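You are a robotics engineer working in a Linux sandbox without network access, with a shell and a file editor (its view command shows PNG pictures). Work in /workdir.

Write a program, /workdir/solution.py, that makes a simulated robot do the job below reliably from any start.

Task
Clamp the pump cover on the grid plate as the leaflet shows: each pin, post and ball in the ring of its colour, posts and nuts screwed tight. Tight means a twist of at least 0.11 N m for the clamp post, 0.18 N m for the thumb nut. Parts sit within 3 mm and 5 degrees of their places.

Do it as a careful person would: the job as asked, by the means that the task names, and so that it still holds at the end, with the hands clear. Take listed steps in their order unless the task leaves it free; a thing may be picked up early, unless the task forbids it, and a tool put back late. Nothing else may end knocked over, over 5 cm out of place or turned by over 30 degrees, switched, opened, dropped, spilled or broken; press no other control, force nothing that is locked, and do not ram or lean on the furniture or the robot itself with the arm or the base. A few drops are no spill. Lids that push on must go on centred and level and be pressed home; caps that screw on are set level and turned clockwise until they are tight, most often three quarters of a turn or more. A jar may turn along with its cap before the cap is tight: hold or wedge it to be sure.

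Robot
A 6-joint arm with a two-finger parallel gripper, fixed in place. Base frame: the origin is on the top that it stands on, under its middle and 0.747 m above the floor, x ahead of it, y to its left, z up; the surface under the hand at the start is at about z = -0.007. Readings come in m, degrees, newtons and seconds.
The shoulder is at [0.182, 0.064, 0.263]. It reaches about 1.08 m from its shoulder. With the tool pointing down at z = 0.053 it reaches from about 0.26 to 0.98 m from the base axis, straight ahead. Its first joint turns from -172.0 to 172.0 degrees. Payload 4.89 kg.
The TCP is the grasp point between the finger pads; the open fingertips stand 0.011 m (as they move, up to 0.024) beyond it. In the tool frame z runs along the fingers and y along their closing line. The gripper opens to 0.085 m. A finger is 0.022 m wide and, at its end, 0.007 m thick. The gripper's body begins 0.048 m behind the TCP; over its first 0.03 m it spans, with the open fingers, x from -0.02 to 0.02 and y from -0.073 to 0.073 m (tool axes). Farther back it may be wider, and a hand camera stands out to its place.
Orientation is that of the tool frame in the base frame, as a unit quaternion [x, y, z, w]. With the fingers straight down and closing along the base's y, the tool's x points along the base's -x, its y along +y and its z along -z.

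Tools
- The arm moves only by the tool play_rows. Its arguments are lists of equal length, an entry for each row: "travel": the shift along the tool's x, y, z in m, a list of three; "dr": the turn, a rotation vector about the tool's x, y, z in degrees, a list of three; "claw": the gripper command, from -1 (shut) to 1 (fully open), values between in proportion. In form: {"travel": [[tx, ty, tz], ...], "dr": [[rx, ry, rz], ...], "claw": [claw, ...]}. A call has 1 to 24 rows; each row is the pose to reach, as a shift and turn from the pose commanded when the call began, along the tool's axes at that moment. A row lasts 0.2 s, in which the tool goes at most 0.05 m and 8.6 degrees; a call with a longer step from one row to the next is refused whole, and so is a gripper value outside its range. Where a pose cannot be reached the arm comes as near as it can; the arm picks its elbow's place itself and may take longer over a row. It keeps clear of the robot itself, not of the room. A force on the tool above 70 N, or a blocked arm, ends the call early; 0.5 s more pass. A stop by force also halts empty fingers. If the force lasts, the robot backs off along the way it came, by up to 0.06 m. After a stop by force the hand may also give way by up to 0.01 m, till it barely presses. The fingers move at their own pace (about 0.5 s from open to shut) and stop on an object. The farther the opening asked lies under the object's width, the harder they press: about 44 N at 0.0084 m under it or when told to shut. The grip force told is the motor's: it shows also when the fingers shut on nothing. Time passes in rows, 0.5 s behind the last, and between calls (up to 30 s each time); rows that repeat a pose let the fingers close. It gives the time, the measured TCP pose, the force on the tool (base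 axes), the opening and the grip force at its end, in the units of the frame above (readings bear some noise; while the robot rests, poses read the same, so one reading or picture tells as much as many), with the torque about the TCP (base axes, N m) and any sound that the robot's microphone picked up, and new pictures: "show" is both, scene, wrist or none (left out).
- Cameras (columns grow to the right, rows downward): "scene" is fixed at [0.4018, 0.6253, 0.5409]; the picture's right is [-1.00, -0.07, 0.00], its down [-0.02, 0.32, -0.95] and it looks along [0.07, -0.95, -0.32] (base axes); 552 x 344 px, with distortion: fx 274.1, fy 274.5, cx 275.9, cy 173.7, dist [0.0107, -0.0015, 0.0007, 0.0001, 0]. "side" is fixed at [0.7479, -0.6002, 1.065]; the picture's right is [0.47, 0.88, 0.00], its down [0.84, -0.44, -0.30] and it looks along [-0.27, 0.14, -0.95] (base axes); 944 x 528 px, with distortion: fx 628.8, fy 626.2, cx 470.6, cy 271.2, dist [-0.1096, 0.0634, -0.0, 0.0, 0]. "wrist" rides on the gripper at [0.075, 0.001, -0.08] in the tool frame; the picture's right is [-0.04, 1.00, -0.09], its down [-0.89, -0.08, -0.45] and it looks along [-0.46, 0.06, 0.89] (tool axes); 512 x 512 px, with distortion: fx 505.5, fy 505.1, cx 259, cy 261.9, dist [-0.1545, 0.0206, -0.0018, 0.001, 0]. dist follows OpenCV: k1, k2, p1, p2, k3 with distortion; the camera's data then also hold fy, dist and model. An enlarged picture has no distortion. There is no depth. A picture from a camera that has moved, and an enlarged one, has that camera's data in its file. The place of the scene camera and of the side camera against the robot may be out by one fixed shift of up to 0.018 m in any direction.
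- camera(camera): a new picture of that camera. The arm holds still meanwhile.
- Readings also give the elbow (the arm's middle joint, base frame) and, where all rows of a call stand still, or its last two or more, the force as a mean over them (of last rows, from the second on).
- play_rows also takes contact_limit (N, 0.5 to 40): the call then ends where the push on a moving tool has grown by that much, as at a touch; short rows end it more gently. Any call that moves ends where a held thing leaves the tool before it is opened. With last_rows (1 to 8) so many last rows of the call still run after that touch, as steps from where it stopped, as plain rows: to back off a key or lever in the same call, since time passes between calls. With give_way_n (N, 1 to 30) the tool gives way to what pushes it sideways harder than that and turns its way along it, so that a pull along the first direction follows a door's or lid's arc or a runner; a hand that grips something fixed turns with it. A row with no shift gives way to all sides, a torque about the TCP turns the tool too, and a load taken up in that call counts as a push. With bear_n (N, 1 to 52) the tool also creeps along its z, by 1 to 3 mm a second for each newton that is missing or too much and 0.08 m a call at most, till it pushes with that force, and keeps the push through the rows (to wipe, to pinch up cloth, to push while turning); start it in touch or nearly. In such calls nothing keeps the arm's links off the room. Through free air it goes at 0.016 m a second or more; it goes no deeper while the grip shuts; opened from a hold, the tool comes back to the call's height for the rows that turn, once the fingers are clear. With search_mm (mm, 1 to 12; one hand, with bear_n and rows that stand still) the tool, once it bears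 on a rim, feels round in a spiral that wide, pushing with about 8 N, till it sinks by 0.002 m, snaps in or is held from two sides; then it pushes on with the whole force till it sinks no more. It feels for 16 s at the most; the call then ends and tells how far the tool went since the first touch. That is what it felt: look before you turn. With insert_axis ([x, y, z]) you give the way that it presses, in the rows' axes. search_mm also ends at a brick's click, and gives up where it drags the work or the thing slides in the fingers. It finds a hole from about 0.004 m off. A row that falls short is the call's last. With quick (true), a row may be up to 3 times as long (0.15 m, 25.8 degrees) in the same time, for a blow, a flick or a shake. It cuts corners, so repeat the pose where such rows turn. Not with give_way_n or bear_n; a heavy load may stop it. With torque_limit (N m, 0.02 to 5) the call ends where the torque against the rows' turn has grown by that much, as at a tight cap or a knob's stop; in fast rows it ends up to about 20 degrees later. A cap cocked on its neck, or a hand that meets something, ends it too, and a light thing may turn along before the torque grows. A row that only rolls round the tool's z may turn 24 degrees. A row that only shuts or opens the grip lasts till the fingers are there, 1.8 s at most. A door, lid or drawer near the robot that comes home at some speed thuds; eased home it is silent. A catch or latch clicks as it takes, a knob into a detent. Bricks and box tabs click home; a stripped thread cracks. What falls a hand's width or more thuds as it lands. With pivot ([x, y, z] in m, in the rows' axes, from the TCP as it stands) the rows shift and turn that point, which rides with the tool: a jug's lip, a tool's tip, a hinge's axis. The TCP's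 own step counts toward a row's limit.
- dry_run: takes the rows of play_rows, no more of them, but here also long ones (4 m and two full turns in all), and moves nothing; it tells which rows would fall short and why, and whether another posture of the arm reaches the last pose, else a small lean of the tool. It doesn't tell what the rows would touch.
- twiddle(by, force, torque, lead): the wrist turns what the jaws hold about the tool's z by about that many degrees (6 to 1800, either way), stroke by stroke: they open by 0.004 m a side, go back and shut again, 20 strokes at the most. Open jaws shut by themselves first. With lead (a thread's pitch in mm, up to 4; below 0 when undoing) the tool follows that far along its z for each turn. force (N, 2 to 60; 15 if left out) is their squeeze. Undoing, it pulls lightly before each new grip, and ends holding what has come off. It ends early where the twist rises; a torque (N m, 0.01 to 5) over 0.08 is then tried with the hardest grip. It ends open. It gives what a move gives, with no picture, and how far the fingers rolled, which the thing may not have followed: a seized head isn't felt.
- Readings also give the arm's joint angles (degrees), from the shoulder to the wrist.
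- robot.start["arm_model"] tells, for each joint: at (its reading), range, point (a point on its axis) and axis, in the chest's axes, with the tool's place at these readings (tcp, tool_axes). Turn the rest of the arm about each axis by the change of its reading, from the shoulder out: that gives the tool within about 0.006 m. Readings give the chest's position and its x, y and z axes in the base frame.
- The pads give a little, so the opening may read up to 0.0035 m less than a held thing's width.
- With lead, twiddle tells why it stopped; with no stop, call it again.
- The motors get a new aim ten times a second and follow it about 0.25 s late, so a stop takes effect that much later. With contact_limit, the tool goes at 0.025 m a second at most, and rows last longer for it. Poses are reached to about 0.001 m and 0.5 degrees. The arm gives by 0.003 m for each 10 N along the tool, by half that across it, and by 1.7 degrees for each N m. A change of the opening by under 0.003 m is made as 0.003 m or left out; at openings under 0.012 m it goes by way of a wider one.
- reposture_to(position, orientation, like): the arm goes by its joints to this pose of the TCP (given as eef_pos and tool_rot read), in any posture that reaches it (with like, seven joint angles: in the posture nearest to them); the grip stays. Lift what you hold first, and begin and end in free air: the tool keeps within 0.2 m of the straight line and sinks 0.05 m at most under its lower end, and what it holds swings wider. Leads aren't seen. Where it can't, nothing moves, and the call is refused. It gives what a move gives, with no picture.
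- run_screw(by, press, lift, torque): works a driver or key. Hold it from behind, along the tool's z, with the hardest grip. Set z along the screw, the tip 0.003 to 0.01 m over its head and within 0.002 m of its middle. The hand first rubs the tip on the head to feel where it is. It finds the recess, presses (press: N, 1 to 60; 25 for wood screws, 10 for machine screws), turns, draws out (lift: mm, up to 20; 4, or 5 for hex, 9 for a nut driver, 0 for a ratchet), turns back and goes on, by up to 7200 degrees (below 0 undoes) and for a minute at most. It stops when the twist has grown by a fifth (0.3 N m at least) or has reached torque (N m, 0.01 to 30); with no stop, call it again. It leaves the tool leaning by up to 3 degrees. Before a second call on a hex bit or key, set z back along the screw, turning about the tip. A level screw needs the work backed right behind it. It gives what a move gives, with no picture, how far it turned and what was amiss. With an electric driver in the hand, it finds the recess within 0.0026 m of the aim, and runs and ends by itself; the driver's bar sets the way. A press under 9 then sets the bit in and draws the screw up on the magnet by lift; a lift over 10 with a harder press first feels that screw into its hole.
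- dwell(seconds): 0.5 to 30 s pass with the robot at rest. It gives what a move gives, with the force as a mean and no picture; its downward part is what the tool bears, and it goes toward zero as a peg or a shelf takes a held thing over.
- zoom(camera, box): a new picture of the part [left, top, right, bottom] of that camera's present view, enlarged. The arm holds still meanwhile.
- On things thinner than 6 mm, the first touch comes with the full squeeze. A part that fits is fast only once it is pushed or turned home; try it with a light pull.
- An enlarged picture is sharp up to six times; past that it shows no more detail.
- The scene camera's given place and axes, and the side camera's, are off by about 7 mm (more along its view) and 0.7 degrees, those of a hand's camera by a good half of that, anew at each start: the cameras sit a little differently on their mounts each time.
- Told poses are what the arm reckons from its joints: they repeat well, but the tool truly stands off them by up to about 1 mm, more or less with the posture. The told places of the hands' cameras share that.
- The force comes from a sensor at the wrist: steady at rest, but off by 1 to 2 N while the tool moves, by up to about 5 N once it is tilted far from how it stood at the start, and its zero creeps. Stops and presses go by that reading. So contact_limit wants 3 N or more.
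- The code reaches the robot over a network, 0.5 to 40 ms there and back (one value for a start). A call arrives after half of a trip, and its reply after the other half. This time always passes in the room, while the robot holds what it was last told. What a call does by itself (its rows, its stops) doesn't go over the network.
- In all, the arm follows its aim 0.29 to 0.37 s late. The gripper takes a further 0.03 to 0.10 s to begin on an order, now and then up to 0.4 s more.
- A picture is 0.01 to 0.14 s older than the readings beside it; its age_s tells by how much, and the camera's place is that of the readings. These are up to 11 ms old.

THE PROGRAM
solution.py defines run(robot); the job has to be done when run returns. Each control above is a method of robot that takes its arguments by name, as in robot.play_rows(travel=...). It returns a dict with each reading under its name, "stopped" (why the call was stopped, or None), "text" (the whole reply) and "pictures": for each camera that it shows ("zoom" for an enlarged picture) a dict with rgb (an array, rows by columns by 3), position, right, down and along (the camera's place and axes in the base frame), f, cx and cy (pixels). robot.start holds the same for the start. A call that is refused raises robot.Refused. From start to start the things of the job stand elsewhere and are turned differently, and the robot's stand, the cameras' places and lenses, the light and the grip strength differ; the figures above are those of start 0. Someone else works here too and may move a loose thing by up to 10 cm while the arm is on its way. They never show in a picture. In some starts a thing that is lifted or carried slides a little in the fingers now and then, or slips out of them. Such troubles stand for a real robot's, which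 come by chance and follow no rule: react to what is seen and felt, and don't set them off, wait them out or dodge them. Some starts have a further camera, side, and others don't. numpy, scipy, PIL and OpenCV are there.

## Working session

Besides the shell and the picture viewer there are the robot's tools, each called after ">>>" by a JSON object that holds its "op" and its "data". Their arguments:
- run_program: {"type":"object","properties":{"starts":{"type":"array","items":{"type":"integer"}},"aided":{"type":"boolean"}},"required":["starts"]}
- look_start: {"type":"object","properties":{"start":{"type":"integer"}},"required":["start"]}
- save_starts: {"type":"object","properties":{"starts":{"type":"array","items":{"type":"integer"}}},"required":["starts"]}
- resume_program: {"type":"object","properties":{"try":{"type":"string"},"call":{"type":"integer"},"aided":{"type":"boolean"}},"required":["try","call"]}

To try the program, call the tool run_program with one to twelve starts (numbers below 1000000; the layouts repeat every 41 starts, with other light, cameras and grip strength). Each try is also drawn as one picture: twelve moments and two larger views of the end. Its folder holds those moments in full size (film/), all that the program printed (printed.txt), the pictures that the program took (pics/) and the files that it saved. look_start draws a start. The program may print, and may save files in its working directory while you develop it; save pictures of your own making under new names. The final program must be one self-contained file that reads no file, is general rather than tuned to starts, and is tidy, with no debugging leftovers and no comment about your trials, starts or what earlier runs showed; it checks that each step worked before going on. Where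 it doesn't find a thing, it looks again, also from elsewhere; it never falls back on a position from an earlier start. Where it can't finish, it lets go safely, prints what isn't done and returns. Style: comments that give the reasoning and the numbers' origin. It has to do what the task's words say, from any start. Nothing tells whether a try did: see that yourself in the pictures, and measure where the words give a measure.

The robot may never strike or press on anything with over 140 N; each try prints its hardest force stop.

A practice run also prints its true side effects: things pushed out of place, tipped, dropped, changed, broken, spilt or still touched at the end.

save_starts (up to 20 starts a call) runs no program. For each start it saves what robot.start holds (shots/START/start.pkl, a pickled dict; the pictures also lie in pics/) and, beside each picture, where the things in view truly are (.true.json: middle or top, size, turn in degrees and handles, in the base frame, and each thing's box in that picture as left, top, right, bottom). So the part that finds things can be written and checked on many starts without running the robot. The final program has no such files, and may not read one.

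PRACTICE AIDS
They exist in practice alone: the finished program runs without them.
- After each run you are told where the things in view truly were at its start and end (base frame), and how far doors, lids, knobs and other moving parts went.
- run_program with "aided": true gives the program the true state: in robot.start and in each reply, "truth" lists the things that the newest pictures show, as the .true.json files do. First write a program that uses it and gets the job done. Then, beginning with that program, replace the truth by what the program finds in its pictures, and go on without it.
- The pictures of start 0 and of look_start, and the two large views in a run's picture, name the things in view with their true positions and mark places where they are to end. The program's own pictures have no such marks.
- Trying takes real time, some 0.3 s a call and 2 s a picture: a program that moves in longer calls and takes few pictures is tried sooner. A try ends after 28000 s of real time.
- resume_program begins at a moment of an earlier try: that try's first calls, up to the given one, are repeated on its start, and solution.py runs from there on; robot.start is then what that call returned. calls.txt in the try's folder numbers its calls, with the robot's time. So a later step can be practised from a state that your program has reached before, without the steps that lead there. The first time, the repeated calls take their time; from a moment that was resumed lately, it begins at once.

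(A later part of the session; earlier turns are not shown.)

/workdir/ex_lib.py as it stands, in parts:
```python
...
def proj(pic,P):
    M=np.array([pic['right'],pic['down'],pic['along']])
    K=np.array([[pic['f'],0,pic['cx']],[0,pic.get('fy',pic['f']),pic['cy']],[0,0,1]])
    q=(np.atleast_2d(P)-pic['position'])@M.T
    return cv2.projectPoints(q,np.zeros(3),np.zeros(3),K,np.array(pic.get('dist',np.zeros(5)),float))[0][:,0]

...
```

>>> {"op": "run_program", "data": {"starts": [0], "aided": true}}

```text
start 0: the program ran to its end; ended at 26 s after 28 calls; force stops 0; side effects: none; picture: runs/005_start0/film.png
truly, at the start (base frame, m): locating pin middle [0.374, -0.91, 0.013], turned -160.0 degrees; locating pin middle [0.226, -0.817, 0.013], turned 81.0 degrees; rest pin middle [0.521, -0.547, 0.008], turned -175.0 degrees; tooling ball middle [0.365, -0.655, 0.022], turned 4.0 degrees; pump cover middle [0.373, -0.34, 0.006], turned -85.0 degrees; clamp arm middle [0.525, -0.439, -0.002], turned 144.0 degrees; clamp arm middle [0.452, -0.079, -0.002], turned 20.0 degrees; clamp post middle [0.282, -0.624, 0.003], turned 103.0 degrees; thumb nut middle [0.547, -0.332, 0.002], turned -32.0 degrees; clamp post middle [0.294, -0.796, 0.003], turned 170.0 degrees; thumb nut middle [0.472, -0.332, 0.002], turned -59.0 degrees; fixture leaflet middle [0.052, -0.482, 0.137], turned 106.0 degrees; pin holder middle [0.409, -0.732, 0.001], turned 46.0 degrees
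truly, at the end (base frame, m): locating pin middle [0.374, -0.91, 0.013], turned -160.0 degrees; locating pin middle [0.226, -0.817, 0.013], turned 81.0 degrees; rest pin middle [0.521, -0.547, 0.008], turned -175.0 degrees; tooling ball middle [0.365, -0.655, 0.022], turned 4.0 degrees; pump cover middle [0.373, -0.34, 0.006], turned -85.0 degrees; clamp arm middle [0.525, -0.439, -0.002], turned 144.0 degrees; clamp arm middle [0.452, -0.079, -0.002], turned 20.0 degrees; clamp post middle [0.282, -0.624, 0.003], turned 103.0 degrees; thumb nut middle [0.547, -0.332, 0.002], turned -32.0 degrees; clamp post middle [0.294, -0.796, 0.003], turned 170.0 degrees; thumb nut middle [0.472, -0.332, 0.002], turned -59.0 degrees; fixture leaflet middle [0.052, -0.482, 0.137], turned 106.0 degrees; pin holder middle [0.409, -0.732, 0.001], turned 46.0 degrees
0.482, 0.137], 'size': [0.455, 0.209, 0.287], 'yaw': 106.0, 'tilt': 0, 'foot_top_z': [-0.007, 0.28]}, {'name': 'pin holder', 'centre': [0.409, -0.732, 0.001], 'size': [0.148, 0.096, 0.017], 'yaw': 46.0, 'tilt': 0, 'foot_top_z': [-0.007, 0.01]}], 'pictures': {}}
{'stopped': None, 'text': 'every row is in reach', 'every row is in reach': '', 'truth': [{'name': 'locating pin', 'centre': [0.374, -0.91, 0.013], 'size': [0.017, 0.017, 0.04], 'yaw': -160.0, 'tilt': 0, 'foot_top_z': [-0.007, 0.033]}, {'name': 'locating pin', 'centre': [0.226, -0.817, 0.013], 'size': [0.017, 0.017, 0.04], 'yaw': 81.0, 'tilt': 0, 'foot_top_z': [-0.007, 0.033]}, {'name': 'rest pin', 'centre': [0.521, -0.547, 0.008], 'size': [0.017, 0.017, 0.031], 'yaw': -175.0, 'tilt': 0, 'foot_top_z': [-0.007, 0.024]}, {'name': 'tooling ball', 'centre': [0.365, -0.655, 0.022], 'size': [0.018, 0.018, 0.058], 'yaw': 4.0, 'tilt': 0, 'foot_top_z': [-0.007, 0.051]}, {'name':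 'pump cover', 'centre': [0.373, -0.34, 0.006], 'size': [0.089, 0.051, 0.026], 'yaw': -85.0, 'tilt': 0, 'foot_top_z': [-0.007, 0.019]}, {'name': 'clamp arm', 'centre': [0.525, -0.439, -0.002], 'size': [0.06, 0.019, 0.009], 'yaw': 144.0, 'tilt': 0, 'foot_top_z': [-0.007, 0.002]}, {'name': 'clamp arm', 'centre': [0.452, -0.079, -0.002], 'size': [0.06, 0.019, 0.009], 'yaw': 20.0, 'tilt': 0, 'foot_top_z': [-0.007, 0.002]}, {'name': 'clamp post', 'centre': [0.282, -0.624, 0.003], 'size': [0.02, 0.02, 0.056], 'yaw': 103.0, 'tilt': 90, 'foot_top_z': [-0.007, 0.013]}, {'name': 'thumb nut', 'centre': [0.547, -0.332, 0.002], 'size': [0.024, 0.024, 0.018], 'yaw': -32.0, 'tilt': 0, 'foot_top_z': [-0.007, 0.011]}, {'name': 'clamp post', 'centre': [0.294, -0.796, 0.003], 'size': [0.02, 0.02, 0.056], 'yaw': 170.0, 'tilt': 90, 'foot_top_z': [-0.007, 0.013]}, {'name': 'thumb nut', 'centre': [0.472, -0.332, 0.002], 'size': [0.024, 0.024, 0.018], 'yaw': -59.0, 'tilt': 0, 'foot_top_z': [-0.007, 0.011]}, {'name': 'fixture leaflet', 'centre': [0.052, -0.482, 0.137], 'size': [0.455, 0.209, 0.287], 'yaw': 106.0, 'tilt': 0, 'foot_top_z': [-0.007, 0.28]}, {'name': 'pin holder', 'centre': [0.409, -0.732, 0.001], 'size': [0.148, 0.096, 0.017], 'yaw': 46.0, 'tilt': 0, 'foot_top_z': [-0.007, 0.01]}], 'pictures': {}}
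dict_keys(['stopped', 'text', 'time_s', 'eef_pos', 'tool_rot', 'ft_force', 'mean force', 'ft_torque', 'opening', 'grasp_force', 'joint angles', 'elbow', "joints allow a turn about the tool's z of", 'chest position', 'chest axes', 'truth', 'pictures'])
```

```bash
cd /workdir && cut -c1-420 runs/005_start0/printed.txt | head -16; cat > t1.py <<'EOF'
import json,cv2,numpy as np,glob,re
from ex_lib import *
L=open('runs/005_start0/printed.txt').read().split('\n')
fs=sorted(glob.glob('runs/005_start0/pics/*zoom.png'))
outs=[]
for i in range(4):
    a=re.findall(r'\[.*?\]',L[i]); p=np.array(eval(a[0])); R=Rot.from_quat(eval(a[1])).as_matrix()
    pic=json.load(open(fs[i][:-3]+'json')); im=cv2.imread(fs[i])
    zz,uu=np.meshgrid(np.arange(-320,50,0.4),np.arange(-110,110,0.4))
    P=p+zz.reshape(-1,1)*R[:,2]/1000+uu.reshape(-1,1)*R[:,0 if i==0 else 1]/1000
    uv=proj(pic,P).reshape(zz.shape+(2,)).astype(np.float32)
    o=cv2.remap(im,uv[...,0],uv[...,1],cv2.INTER_LINEAR)
    o=(255*(o/255.)**0.6).astype(np.uint8)
    for z in range(-300,50,20):
        x=int((z+320)/0.4); o[::4,x]=(0,0,255); cv2.putText(o,str(z),(x,10),0,0.35,(255,0,0))
    for u in range(-100,110,20):
        y=int((u+110)/0.4); o[y,::4]=(0,0,255); cv2.putText(o,str(u),(0,y),0,0.35,(255,0,0))
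    outs.append(o)
cv2.imwrite('view/a.png',np.vstack([np.hstack(outs[:2]),np.hstack(outs[2:])]))
EOF
python3 t1.py
```

```text
[0.7945, -0.6392, 0.4001] [0.639, 0.299, 0.299, 0.643] 0.0192 [-51.9, 60.3, 0.0, 56.2, 206.8, 78.1, 89.9]
[0.7939, -0.6376, 0.3996] [0.242, 0.667, -0.24, 0.663] 0.0192 [-51.9, 59.7, 0.0, 57.0, 206.3, 77.9, 0.0]
[0.794, -0.6388, 0.3994] [0.241, 0.663, -0.241, 0.666] 0.042 [-52.0, 60.1, 0.0, 56.5, 206.9, 77.8, 0.1]
[0.7939, -0.6386, 0.3998] [0.242, 0.666, -0.24, 0.663] 0.0852 [-52.0, 59.8, 0.0, 56.8, 206.3, 77.8, 0.0]
(0.001, 0, 0) [0.3495, -0.4993, 0.2987] [0.003, 1.0, -0.003, 0.003] [0.4, 0.5, -0.1]
(0.0003, 0, 0) [0.3495, -0.4993, 0.2988] [0.003, 1.0, -0.003, 0.003] [0.5, 0.6, -0.1]
(0.0003, 0, 0) [0.3495, -0.4993, 0.2988] [0.003, 1.0, -0.003, 0.003] [0.7, 0.7, 0.2]
(-0.0003, 0, 0) [0.3495, -0.4993, 0.2988] [0.003, 1.0, -0.003, 0.003] [0.6, 0.3, 0.0]
(0, 0.0003, 0) [0.3495, -0.4993, 0.2988] [0.003, 1.0, -0.003, 0.003] [0.8, 0.5, -0.1]
(0, 0.0003, 0) [0.3495, -0.4993, 0.2988] [0.003, 1.0, -0.003, 0.003] [0.6, 0.6, 0.1]
(0, -0.0003, 0) [0.3495, -0.4993, 0.2988] [0.003, 1.0, -0.003, 0.003] [0.6, 0.5, 0.1]
(0, 0, 0.0003) [0.3495, -0.4993, 0.2988] [0.003, 1.0, -0.003, 0.003] [0.4, 0.5, 0.1]
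(0, 0, 0.02) [0.3494, -0.4994, 0.2784] [0.003, 1.0, -0.002, 0.003] [0.2, 0.2, 0.7]
(0, 0, 0.04) [0.3495, -0.4994, 0.2383] [0.003, 1.0, -0.002, 0.003] [0.4, 0.2, 0.2]
(0, 0, 0) [0.3495, -0.4993, 0.2386] [0.003, 1.0, -0.003, 0.003] [0.3, 0.0, 0.3]
{'stopped': None, 'text': "would fall short: row 2 (row 2: the arm would meet the robot's body; short by 0.079 m and 0.0 degrees; no clear posture reaches the last pose from here; it does with the tool turned by [0.0, 30.0, 0.0] degrees about the base axes)", 'would fall short': "row 2 (row 2: the arm would meet the robot's body; short by 0.079 m and 0.0 degrees; no clear posture reaches the last pose from here; it d
```

View /workdir/view/a.png

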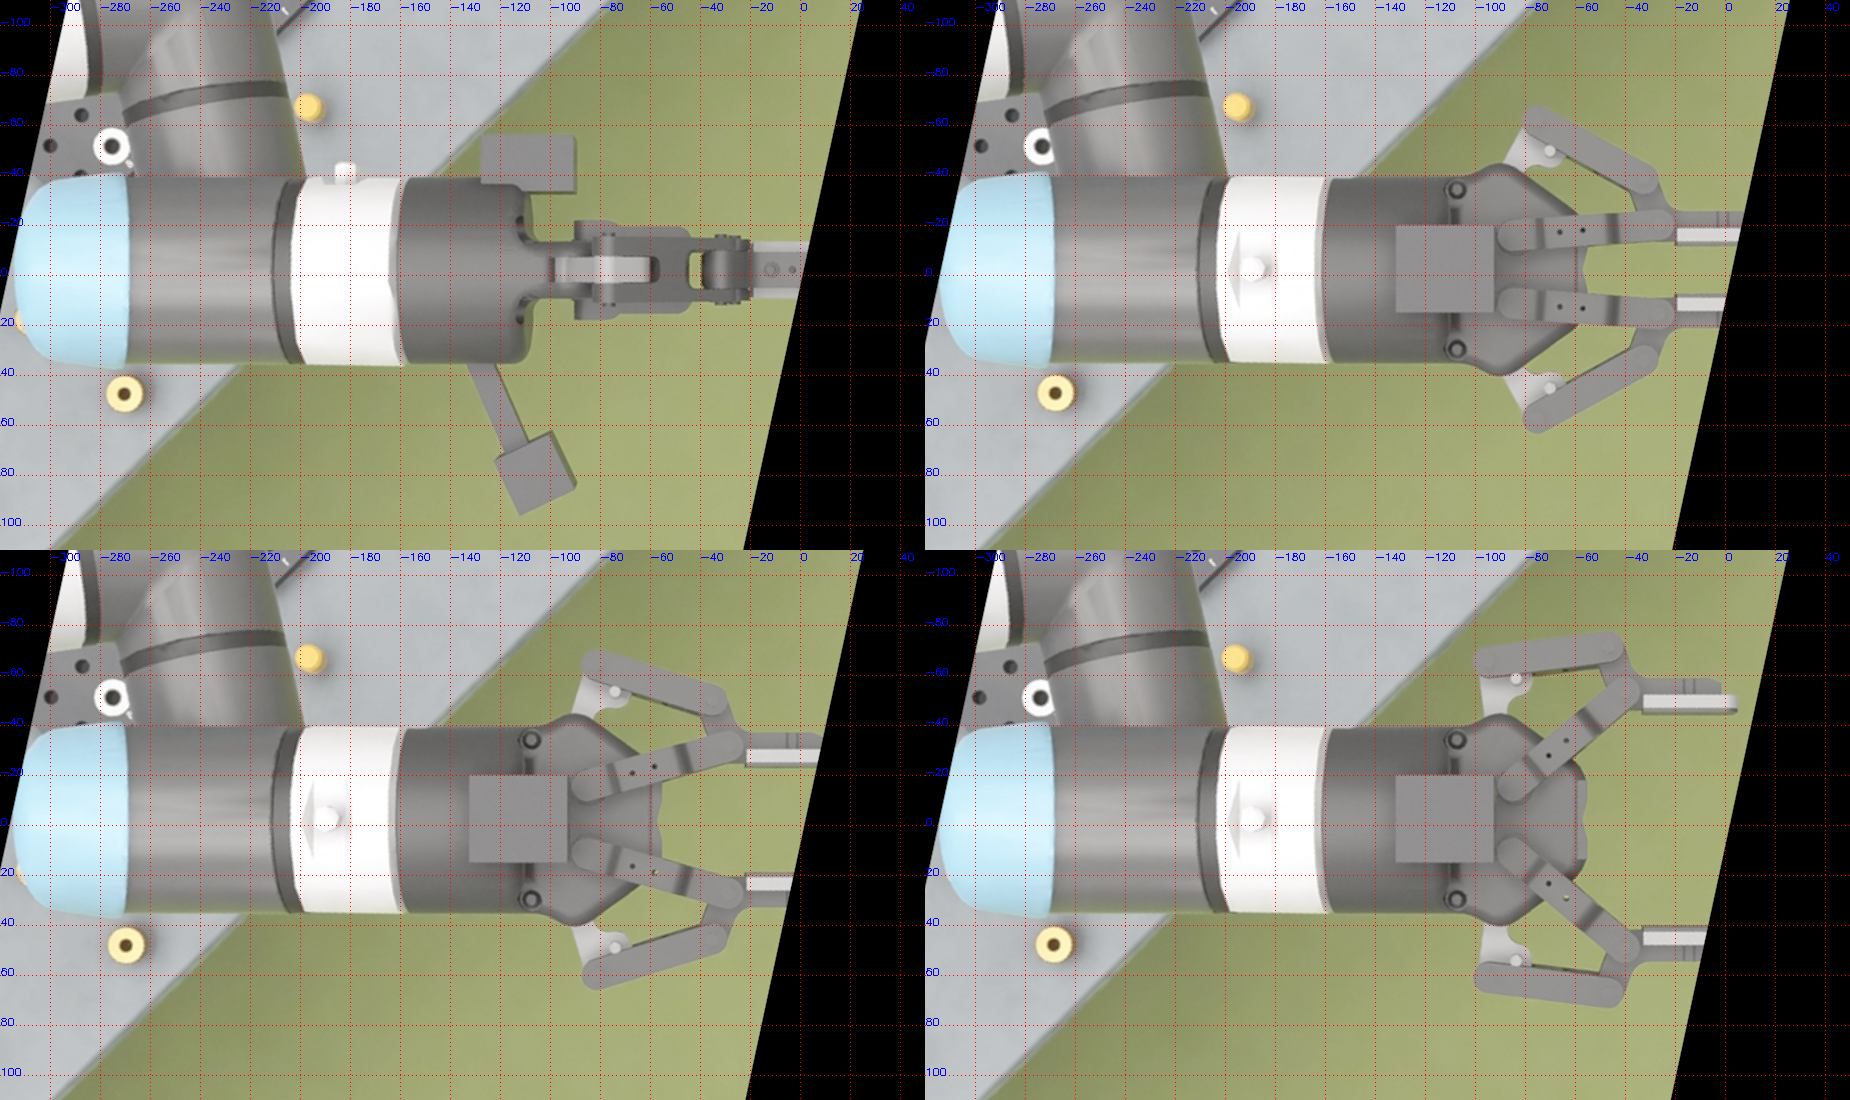

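```bash
cd /workdir
cat ex_lib.py > solution.py; cat >> solution.py <<'EOF'

def run(robot):
    st=robot.start
    pic=st['pictures']['wrist']
    R=Rot.from_quat(st['tool_rot']).as_matrix(); p=np.array(st['eef_pos'])
    def mv(d,r=(0,0,0),n=1,hold=0,**kw):
        nonlocal p,R
        d=np.array(d)/1000;r=np.array(r,float)
        ks=list(np.arange(1,n+1)/n)+[1]*hold
        st=robot.play_rows(travel=[(d*k).tolist() for k in ks],dr=[(r*k).tolist() for k in ks],claw=[kw.pop('claw',-0.5)]*len(ks),**kw)
        p=p+R@d; R=R@Rot.from_rotvec(r,degrees=True).as_matrix()
        print(d*1000,r,hold,'err',np.round((st['eef_pos']-p)*1000,1),np.round(Rot.from_matrix(Rot.from_quat(st['tool_rot']).as_matrix()@R.T).as_rotvec(degrees=True),2),st['eef_pos'][2],st['ft_force'],st['stopped'],st['time_s'],st['opening'])
        return st
    for i in range(6): mv((0.3,0,0))
    mv((0,0.6,0));mv((0,-0.6,0));mv((0,1,0));mv((0,-1,0));mv((0,2,0));mv((0,-2,0))
    mv((0.3,0,3));mv((-0.3,0,3));mv((0,0.3,3));mv((0,-0.3,3))
    mv((60,-100,0),n=4);mv((0,0,0),hold=3)
    mv((0,0,0),(0,0,60),n=8);mv((0,0,3));mv((0,0,0),(0,0,0.3));mv((0,0,0),(0,0.3,0));mv((0,0,0),(0,-0.3,0))
    mv((0,0,0),(0,40,0),n=6);mv((0,0,0),hold=3);mv((0,0,3));mv((0,0,0),(0,-40,0),n=6,hold=3);mv((0,0,3))
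    mv((0,0,170),n=6)
    s=mv((0,0,50),n=10,contact_limit=4);print(s['text'])
    mv((0,0,0));mv((0,0,-5))
    mv((0,0,10),n=20,contact_limit=4)
    mv((0,0,0));mv((0,0,-2))
    s=mv((0,0,0),n=10,bear_n=10);print(s['text'])
    mv((0,0,0));mv((0,0,-10))
    for c in (-1,0,0.5,1):
        mv((0,0,0),claw=c);mv((0,0,24),n=24,contact_limit=4,claw=c);mv((0,0,-5),claw=c)
    mv((0,0,-30),claw=c)
EOF
```

```text
(no output)
```

>>> {"op": "run_program", "data": {"starts": [0], "aided": true}}

```text
start 0: the program ran to its end; ended at 62 s after 51 calls; force stops 0; side effects: none; picture: runs/006_start0/film.png
truly, at the start (base frame, m): locating pin middle [0.374, -0.91, 0.013], turned -160.0 degrees; locating pin middle [0.226, -0.817, 0.013], turned 81.0 degrees; rest pin middle [0.521, -0.547, 0.008], turned -175.0 degrees; tooling ball middle [0.365, -0.655, 0.022], turned 4.0 degrees; pump cover middle [0.373, -0.34, 0.006], turned -85.0 degrees; clamp arm middle [0.525, -0.439, -0.002], turned 144.0 degrees; clamp arm middle [0.452, -0.079, -0.002], turned 20.0 degrees; clamp post middle [0.282, -0.624, 0.003], turned 103.0 degrees; thumb nut middle [0.547, -0.332, 0.002], turned -32.0 degrees; clamp post middle [0.294, -0.796, 0.003], turned 170.0 degrees; thumb nut middle [0.472, -0.332, 0.002], turned -59.0 degrees; fixture leaflet middle [0.052, -0.482, 0.137], turned 106.0 degrees; pin holder middle [0.409, -0.732, 0.001], turned 46.0 degrees
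truly, at the end (base frame, m): locating pin middle [0.374, -0.91, 0.013], turned -160.0 degrees; locating pin middle [0.226, -0.817, 0.013], turned 81.0 degrees; rest pin middle [0.521, -0.547, 0.008], turned -175.0 degrees; tooling ball middle [0.365, -0.655, 0.022], turned 4.0 degrees; pump cover middle [0.373, -0.34, 0.006], turned -85.0 degrees; clamp arm middle [0.525, -0.439, -0.002], turned 144.0 degrees; clamp arm middle [0.452, -0.079, -0.002], turned 20.0 degrees; clamp post middle [0.282, -0.624, 0.003], turned 103.0 degrees; thumb nut middle [0.547, -0.332, 0.002], turned -32.0 degrees; clamp post middle [0.294, -0.796, 0.003], turned 170.0 degrees; thumb nut middle [0.472, -0.332, 0.002], turned -59.0 degrees; pin holder middle [0.409, -0.732, 0.001], turned 46.0 degrees; fixture leaflet middle [0.052, -0.482, 0.137], turned 106.0 degrees
05, -0.01]
opening: 0.0216
grasp_force: 0.3
joint angles: [-72.5, 36.6, 0.0, 111.3, 147.9, 90.0, -12.1]
elbow: [0.143, -0.2401, 0.6039]
joints allow a turn about the tool's z of: [180.0, -160.0]
chest position: [0.0, -0.0001, 0.2629]
chest axes: [[1.0, 0.0, 0.0001], [0.0, 1.0, -0.0002], [-0.0001, 0.0002, 1.0]]
[0. 0. 0.] [0. 0. 0.] 0 err [-0.1 -0.2 28.2] [-0.06  0.1  -0.21] 0.0294 [-1.0, 3.6, 11.0] None 42.1 0.0216
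[  0.   0. -10.] [0. 0. 0.] 0 err [-0.   0.1 24.2] [-0.06  0.1  -0.21] 0.0354 [0.3, -0.1, 0.0] None 42.9 0.0216
[0. 0. 0.] [0. 0. 0.] 0 err [-0.1  0.1 24.2] [-0.06  0.1  -0.21] 0.0354 [0.3, -0.3, -0.1] None 43.9 0.0
[ 0.  0. 24.] [0. 0. 0.] 0 err [-0.3  0.2 42. ] [-0.06  0.1  -0.21] 0.0292 [0.2, 0.0, 0.0] stopped in row 8: the force on the tool changed by as much as was asked; the commanded pose now lies on the row's line, as far along as the tool got 46.1 0.0
[ 0.  0. -5.] [0. 0. 0.] 0 err [-0.2  0.  42.4] [-0.06  0.1  -0.21] 0.0346 [0.4, 0.2, 0.2] None 46.9 0.0
[0. 0. 0.] [0. 0. 0.] 0 err [-0.2  0.  42.3] [-0.06  0.1  -0.21] 0.0345 [0.5, 0.3, 0.2] None 47.9 0.0432
[ 0.  0. 24.] [0. 0. 0.] 0 err [-0.2 -0.1 59.5] [-0.06  0.1  -0.21] 0.0277 [0.8, 0.0, 0.5] stopped in row 9: the force on the tool changed by as much as was asked; the commanded pose now lies on the row's line, as far along as the tool got 50.3 0.0432
[ 0.  0. -5.] [0. 0. 0.] 0 err [-0.3  0.4 59.5] [ 0.04  0.04 -0.21] 0.0327 [0.3, -0.2, -0.1] None 51.1 0.0432
[0. 0. 0.] [0. 0. 0.] 0 err [-0.4  0.4 59.4] [ 0.04  0.04 -0.21] 0.0326 [0.3, 0.0, 0.0] None 52.1 0.0639
[ 0.  0. 24.] [0. 0. 0.] 0 err [-0.3 -0.2 74.3] [-0.06  0.1  -0.21] 0.0235 [0.8, -0.6, 0.8] stopped in row 11: the force on the tool changed by as much as was asked; the commanded pose now lies on the row's line, as far along as the tool got 54.9 0.0639
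[ 0.  0. -5.] [0. 0. 0.] 0 err [-0.4  0.2 74.3] [ 0.04  0.04 -0.21] 0.0285 [0.8, 0.3, 0.0] None 55.7 0.0639
[0. 0. 0.] [0. 0. 0.] 0 err [-0.4  0.1 74.3] [ 0.04  0.04 -0.21] 0.0285 [0.7, 0.3, 0.2] None 56.7 0.0852
[ 0.  0. 24.] [0. 0. 0.] 0 err [-0.5 -0.1 86.2] [-0.06  0.1  -0.21] 0.0164 [0.5, 0.2, 1.2] stopped in row 15: the force on the tool changed by as much as was asked; the commanded pose now lies on the row's line, as far along as the tool got 60.3 0.0852
[ 0.  0. -5.] [0. 0. 0.] 0 err [-0.7 -0.1 86.3] [-0.06  0.1  -0.21] 0.0215 [0.3, 0.5, 0.2] None 61.1 0.0852
[  0.   0. -30.] [0. 0. 0.] 0 err [-0.3 -0.  86.2] [-0.06  0.1  -0.21] 0.0514 [0.4, 0.5, 0.2] None 61.9 0.0852
```

```bash
cd /workdir && cut -c1-250 runs/006_start0/printed.txt | grep -v -E "^(chest|elbow|joint|tool_rot|time_s|grasp|opening)" | head -52
```

```text
[0.3 0.  0. ] [0. 0. 0.] 0 err [ 0.4  0.1 -0.2] [0. 0. 0.] 0.2445 [-0.1, 0.0, 0.1] None 1.2 0.0216
[0.3 0.  0. ] [0. 0. 0.] 0 err [-0.2  0.  -0.3] [0. 0. 0.] 0.2444 [-0.3, -0.5, 0.4] None 2.0 0.0216
[0.3 0.  0. ] [0. 0. 0.] 0 err [ 0.1  0.  -0.3] [0. 0. 0.] 0.2444 [-0.3, -0.3, 0.5] None 2.8 0.0216
[0.3 0.  0. ] [0. 0. 0.] 0 err [ 0.4  0.  -0.3] [0. 0. 0.] 0.2444 [-0.1, -0.4, 0.5] None 3.6 0.0216
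[0.3 0.  0. ] [0. 0. 0.] 0 err [ 0.7  0.  -0.3] [0. 0. 0.] 0.2444 [-0.2, -0.3, 0.4] None 4.5 0.0216
[0.3 0.  0. ] [0. 0. 0.] 0 err [ 0.3  0.1 -0.3] [-0.    0.   -0.11] 0.2444 [0.1, 0.0, 0.3] None 5.3 0.0216
[0.  0.6 0. ] [0. 0. 0.] 0 err [-0.1  0.5 -0.2] [-0.    0.   -0.11] 0.2445 [0.4, 0.0, 0.0] None 6.1 0.0216
[ 0.  -0.6  0. ] [0. 0. 0.] 0 err [ 0.1  0.2 -0.3] [-0.    0.   -0.11] 0.2444 [0.0, 0.1, 0.5] None 6.9 0.0216
[0. 1. 0.] [0. 0. 0.] 0 err [-0.1  0.  -0.2] [0. 0. 0.] 0.2445 [0.6, 0.2, 0.4] None 7.7 0.0216
[ 0. -1.  0.] [0. 0. 0.] 0 err [ 0.1  0.1 -0.5] [-0.    0.   -0.11] 0.2442 [0.1, -0.2, 0.0] None 8.5 0.0216
[0. 2. 0.] [0. 0. 0.] 0 err [-0.1  0.  -0.1] [-0.11  0.    0.  ] 0.2446 [0.0, 0.2, 0.4] None 9.3 0.0216
[ 0. -2.  0.] [0. 0. 0.] 0 err [ 0.   0.3 -0.8] [-0.    0.   -0.11] 0.2439 [0.0, 0.4, 0.2] None 10.1 0.0216
[0.3 0.  3. ] [0. 0. 0.] 0 err [0.5 0.1 0.4] [0. 0. 0.] 0.2421 [0.3, 0.2, 0.0] None 10.9 0.0216
[-0.3  0.   3. ] [0. 0. 0.] 0 err [ 0.  -0.   0.4] [0. 0. 0.] 0.2391 [0.6, -0.2, 0.2] None 11.7 0.0216
[0.  0.3 3. ] [0. 0. 0.] 0 err [ 0.2 -0.4  0.1] [0. 0. 0.] 0.2358 [0.5, 0.3, 0.6] None 12.5 0.0216
[ 0.  -0.3  3. ] [0. 0. 0.] 0 err [0.3 0.1 0.1] [0. 0. 0.] 0.2328 [0.6, 0.2, 0.8] None 13.3 0.0216
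[  60. -100.    0.] [0. 0. 0.] 0 err [-0.5 -0.2 -0.5] [ 0.11 -0.11 -0.  ] 0.232 [0.6, -0.1, 0.4] None 14.7 0.0216
[0. 0. 0.] [0. 0. 0.] 3 err [-0.1  0.3 -0.5] [0. 0. 0.] 0.232 [0.7, -0.2, 0.4] None 16.1 0.0216
[0. 0. 0.] [ 0.  0. 60.] 0 err [-0.1  0.3 -0.6] [-0.11  0.   -0.16] 0.2319 [0.3, 0.1, 0.5] None 18.3 0.0216
[0. 0. 3.] [0. 0. 0.] 0 err [-0.6  0.2  0.5] [-0.11  0.   -0.  ] 0.23 [-0.2, 0.4, 0.2] None 19.1 0.0216
[0. 0. 0.] [0.  0.  0.3] 0 err [-0.6  0.1 -0.5] [-0.11  0.   -0.21] 0.229 [0.1, -0.3, 0.3] None 20.0 0.0216
[0. 0. 0.] [0.  0.3 0. ] 0 err [-0.5  0.1 -0.4] [-0.38 -0.15 -0.21] 0.2291 [0.0, 0.0, 0.5] None 20.8 0.0216
[0. 0. 0.] [ 0.  -0.3  0. ] 0 err [-0.5  0.1 -0.4] [-0.11  0.   -0.21] 0.2291 [0.0, -0.2, 0.4] None 21.6 0.0216
[0. 0. 0.] [ 0. 40.  0.] 0 err [0.  0.3 0.4] [-0.33 -0.11 -0.08] 0.2299 [1.3, 0.6, 0.3] None 23.4 0.0216
[0. 0. 0.] [0. 0. 0.] 3 err [0.  0.2 0.4] [-0.33 -0.11 -0.08] 0.2299 [1.5, 0.7, 0.5] None 24.8 0.0216
[0. 0. 3.] [0. 0. 0.] 0 err [-0.1  0.3  0.5] [-0.33 -0.11 -0.08] 0.2277 [1.2, 0.8, 0.3] None 25.6 0.0216
[0. 0. 0.] [  0. -40.   0.] 3 err [-0.   0.2  0.1] [-0.06  0.1  -0.21] 0.2273 [0.6, -0.3, 0.3] None 28.0 0.0216
[0. 0. 3.] [0. 0. 0.] 0 err [-0.   0.3 -0.1] [-0.06  0.1  -0.21] 0.2241 [0.3, 0.0, 0.4] None 28.8 0.0216
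[  0.   0. 170.] [0. 0. 0.] 0 err [ 0.3  0.1 -0.7] [ 0.04  0.04 -0.21] 0.0535 [0.7, 0.4, 0.3] None 30.6 0.0216
[ 0.  0. 50.] [0. 0. 0.] 0 err [ 0.2 -0.1 25.2] [ 0.04  0.04 -0.21] 0.0294 [0.2, 0.0, 1.4] stopped in row 7: the force on the tool changed by as much as was asked; the commanded pose now lies on the row's line, as far along as the tool got 32.5 0.021
eef_pos: [0.3564, -0.4951, 0.0294]
ft_force: [0.2, 0.0, 1.4]
ft_torque: [0.01, 0.05, 0.01]
stopped in row 7: the force on the tool changed by as much as was asked; the commanded pose now lies on the row's line, as far along as the tool got
[0. 0. 0.] [0. 0. 0.] 0 err [ 0.2  0.  25.2] [-0.06  0.1  -0.21] 0.0294 [0.4, -0.2, 0.6] None 33.4 0.0216
[ 0.  0. -5.] [0. 0. 0.] 0 err [-0.  -0.1 25.5] [-0.06  0.1  -0.21] 0.0347 [0.2, 0.3, 0.1] None 34.2 0.0216
[ 0.  0. 10.] [0. 0. 0.] 0 err [ 0.1 -0.2 30.4] [-0.06  0.1  -0.21] 0.0296 [0.5, 0.2, 0.5] stopped in row 12: the force on the tool changed by as much as was asked; the commanded pose now lies on the row's line, as far along as the tool got 37.1 0.02
[0. 0. 0.] [0. 0. 0.] 0 err [ 0.1 -0.2 30.4] [-0.06  0.1  -0.21] 0.0296 [0.4, 0.2, 0.6] None 37.9 0.0216
[ 0.  0. -2.] [0. 0. 0.] 0 err [-0.   0.  30.2] [-0.06  0.1  -0.21] 0.0314 [0.3, 0.2, -0.5] None 38.7 0.0216
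[0. 0. 0.] [0. 0. 0.] 0 err [-0.1 -0.2 28.2] [-0.06  0.1  -0.21] 0.0294 [-0.9, 3.5, 11.1] None 41.3 0.0216
eef_pos: [0.3561, -0.4952, 0.0294]
ft_force: [-0.9, 3.5, 11.1]
mean force: [-0.72, 3.09, 9.54]
ft_torque: [0.04, 0.05, -0.01]
[0. 0. 0.] [0. 0. 0.] 0 err [-0.1 -0.2 28.2] [-0.06  0.1  -0.21] 0.0294 [-1.0, 3.6, 11.0] None 42.1 0.0216
[  0.   0. -10.] [0. 0. 0.] 0 err [-0.   0.1 24.2] [-0.06  0.1  -0.21] 0.0354 [0.3, -0.1, 0.0] None 42.9 0.0216
[0. 0. 0.] [0. 0. 0.] 0 err [-0.1  0.1 24.2] [-0.06  0.1  -0.21] 0.0354 [0.3, -0.3, -0.1] None 43.9 0.0
[ 0.  0. 24.] [0. 0. 0.] 0 err [-0.3  0.2 42. ] [-0.06  0.1  -0.21] 0.0292 [0.2, 0.0, 0.0] stopped in row 8: the force on the tool changed by as much as was asked; the commanded pose now lies on the row's line, as far along as the tool got 46.1 0.0
[ 0.  0. -5.] [0. 0. 0.] 0 err [-0.2  0.  42.4] [-0.06  0.1  -0.21] 0.0346 [0.4, 0.2, 0.2] None 46.9 0.0
[0. 0. 0.] [0. 0. 0.] 0 err [-0.2  0.  42.3] [-0.06  0.1  -0.21] 0.0345 [0.5, 0.3, 0.2] None 47.9 0.0432
[ 0.  0. 24.] [0. 0. 0.] 0 err [-0.2 -0.1 59.5] [-0.06  0.1  -0.21] 0.0277 [0.8, 0.0, 0.5] stopped in row 9: the force on the tool changed by as much as was asked; the commanded pose now lies on the row's line, as far along as the tool got 50.3 0.043
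[ 0.  0. -5.] [0. 0. 0.] 0 err [-0.3  0.4 59.5] [ 0.04  0.04 -0.21] 0.0327 [0.3, -0.2, -0.1] None 51.1 0.0432
```

>>> {"op": "save_starts", "data": {"starts": [41,42,43,44,45,46,47,48,50,51,52,53,54,55,56,57,58,59,60,82]}}

```text
shots/41: start.pkl, pics/000_scene.true.json, pics/000_wrist.true.json, pics/000_side.true.json
shots/42: start.pkl, pics/000_scene.true.json, pics/000_wrist.true.json, pics/000_side.true.json
shots/43: start.pkl, pics/000_scene.true.json, pics/000_wrist.true.json, pics/000_side.true.json
shots/44: start.pkl, pics/000_scene.true.json, pics/000_wrist.true.json, pics/000_side.true.json
shots/45: start.pkl, pics/000_scene.true.json, pics/000_wrist.true.json, pics/000_side.true.json
shots/46: start.pkl, pics/000_scene.true.json, pics/000_wrist.true.json, pics/000_side.true.json
shots/47: start.pkl, pics/000_scene.true.json, pics/000_wrist.true.json, pics/000_side.true.json
shots/48: start.pkl, pics/000_scene.true.json, pics/000_wrist.true.json, pics/000_side.true.json
shots/50: start.pkl, pics/000_scene.true.json, pics/000_wrist.true.json, pics/000_side.true.json
shots/51: start.pkl, pics/000_scene.true.json, pics/000_wrist.true.json, pics/000_side.true.json
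start 52: the simulator could not run this start; take another
shots/53: start.pkl, pics/000_scene.true.json, pics/000_wrist.true.json, pics/000_side.true.json
start 54: the simulator could not run this start; take another
shots/55: start.pkl, pics/000_scene.true.json, pics/000_wrist.true.json, pics/000_side.true.json
shots/56: start.pkl, pics/000_scene.true.json, pics/000_wrist.true.json, pics/000_side.true.json
shots/57: start.pkl, pics/000_scene.true.json, pics/000_wrist.true.json, pics/000_side.true.json
start 58: the simulator could not run this start; take another
shots/59: start.pkl, pics/000_scene.true.json, pics/000_wrist.true.json, pics/000_side.true.json
shots/60: start.pkl, pics/000_scene.true.json, pics/000_wrist.true.json, pics/000_side.true.json
shots/82: start.pkl, pics/000_scene.true.json, pics/000_wrist.true.json, pics/000_side.true.json
```

```bash
cd /workdir
cat > truth.py <<'EOF'
import json,glob
def things(s):
    T={}
    for f in glob.glob(f'shots/{s}/pics/*.true.json'):
        for t in json.load(open(f))['things']:
            T[(t['name'],tuple(t['centre']))]=t
    return [T[k] for k in sorted(T)]
EOF
python3 -c "
import pickle,os
from truth import things
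for s in list(range(41,61))+[82]:
    if not os.path.exists(f'shots/{s}/start.pkl'): continue
    d=pickle.load(open(f'shots/{s}/start.pkl','rb'))
    T=things(s)
    c=[t for t in T if t['name']=='pump cover']
    print(s,d['eef_pos'],list(d['pictures']),len(T),[(t['centre'],t['size'][0]) for t in c],[(t['name'],t['tilt']) for t in T if t['tilt']!=(90 if 'post' in t['name'] else 0)])
"
```

```text
41 [0.314, -0.4662, 0.2845] ['scene', 'wrist', 'side'] 13 [([0.373, -0.34, 0.006], 0.089)] []
42 [0.464, 0.2655, 0.2731] ['scene', 'wrist', 'side'] 12 [([0.698, -0.253, 0.004], 0.089)] []
43 [-0.0125, -0.4751, 0.2944] ['scene', 'wrist', 'side'] 11 [([0.484, -0.523, 0.005], 0.093)] [('locating pin', 90)]
44 [0.4561, 0.0472, 0.2634] ['scene', 'wrist', 'side'] 13 [([0.821, 0.094, 0.006], 0.091)] []
45 [0.6115, -0.1601, 0.2953] ['scene', 'wrist', 'side'] 12 [([0.76, -0.247, 0.011], 0.092)] []
46 [0.5654, -0.2116, 0.2817] ['scene', 'wrist', 'side'] 12 [([0.88, 0.188, 0.009], 0.091)] [('pin holder', 180)]
47 [0.1995, -0.4203, 0.3194] ['scene', 'wrist', 'side'] 11 [([0.792, -0.178, 0.007], 0.094)] []
48 [0.4462, 0.0357, 0.3033] ['scene', 'wrist', 'side'] 12 [([0.688, -0.487, 0.012], 0.093)] [('tooling ball', 63)]
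50 [0.444, 0.4046, 0.3042] ['scene', 'wrist', 'side'] 13 [([0.779, 0.222, 0.008], 0.092)] []
51 [0.7501, 0.007, 0.1554] ['scene', 'wrist', 'side'] 12 [([0.701, 0.024, 0.01], 0.09)] []
53 [-0.1489, -0.7615, 0.3174] ['scene', 'wrist', 'side'] 12 [([0.187, -0.675, 0.012], 0.095)] [('clamp post', 103)]
55 [0.3164, -0.4824, 0.2584] ['scene', 'wrist', 'side'] 12 [([0.542, -0.517, 0.011], 0.093)] [('tooling ball', 89)]
56 [0.2908, -0.4921, 0.2966] ['scene', 'wrist', 'side'] 12 [([0.773, -0.237, 0.012], 0.095)] [('locating pin', 22), ('tooling ball', 89)]
57 [0.4925, 0.0579, 0.2636] ['scene', 'wrist', 'side'] 12 [([0.753, -0.342, 0.004], 0.089)] []
59 [0.3671, -0.3555, 0.3178] ['scene', 'wrist', 'side'] 13 [([0.403, -0.609, 0.006], 0.095)] [('pin holder', 180), ('tooling ball', 89)]
60 [0.4274, -0.4395, 0.3107] ['scene', 'wrist', 'side'] 12 [([0.97, -0.205, 0.009], 0.089)] []
82 [0.6005, -0.1279, 0.2461] ['scene', 'wrist', 'side'] 11 [([0.373, -0.34, 0.006], 0.089)] []
```

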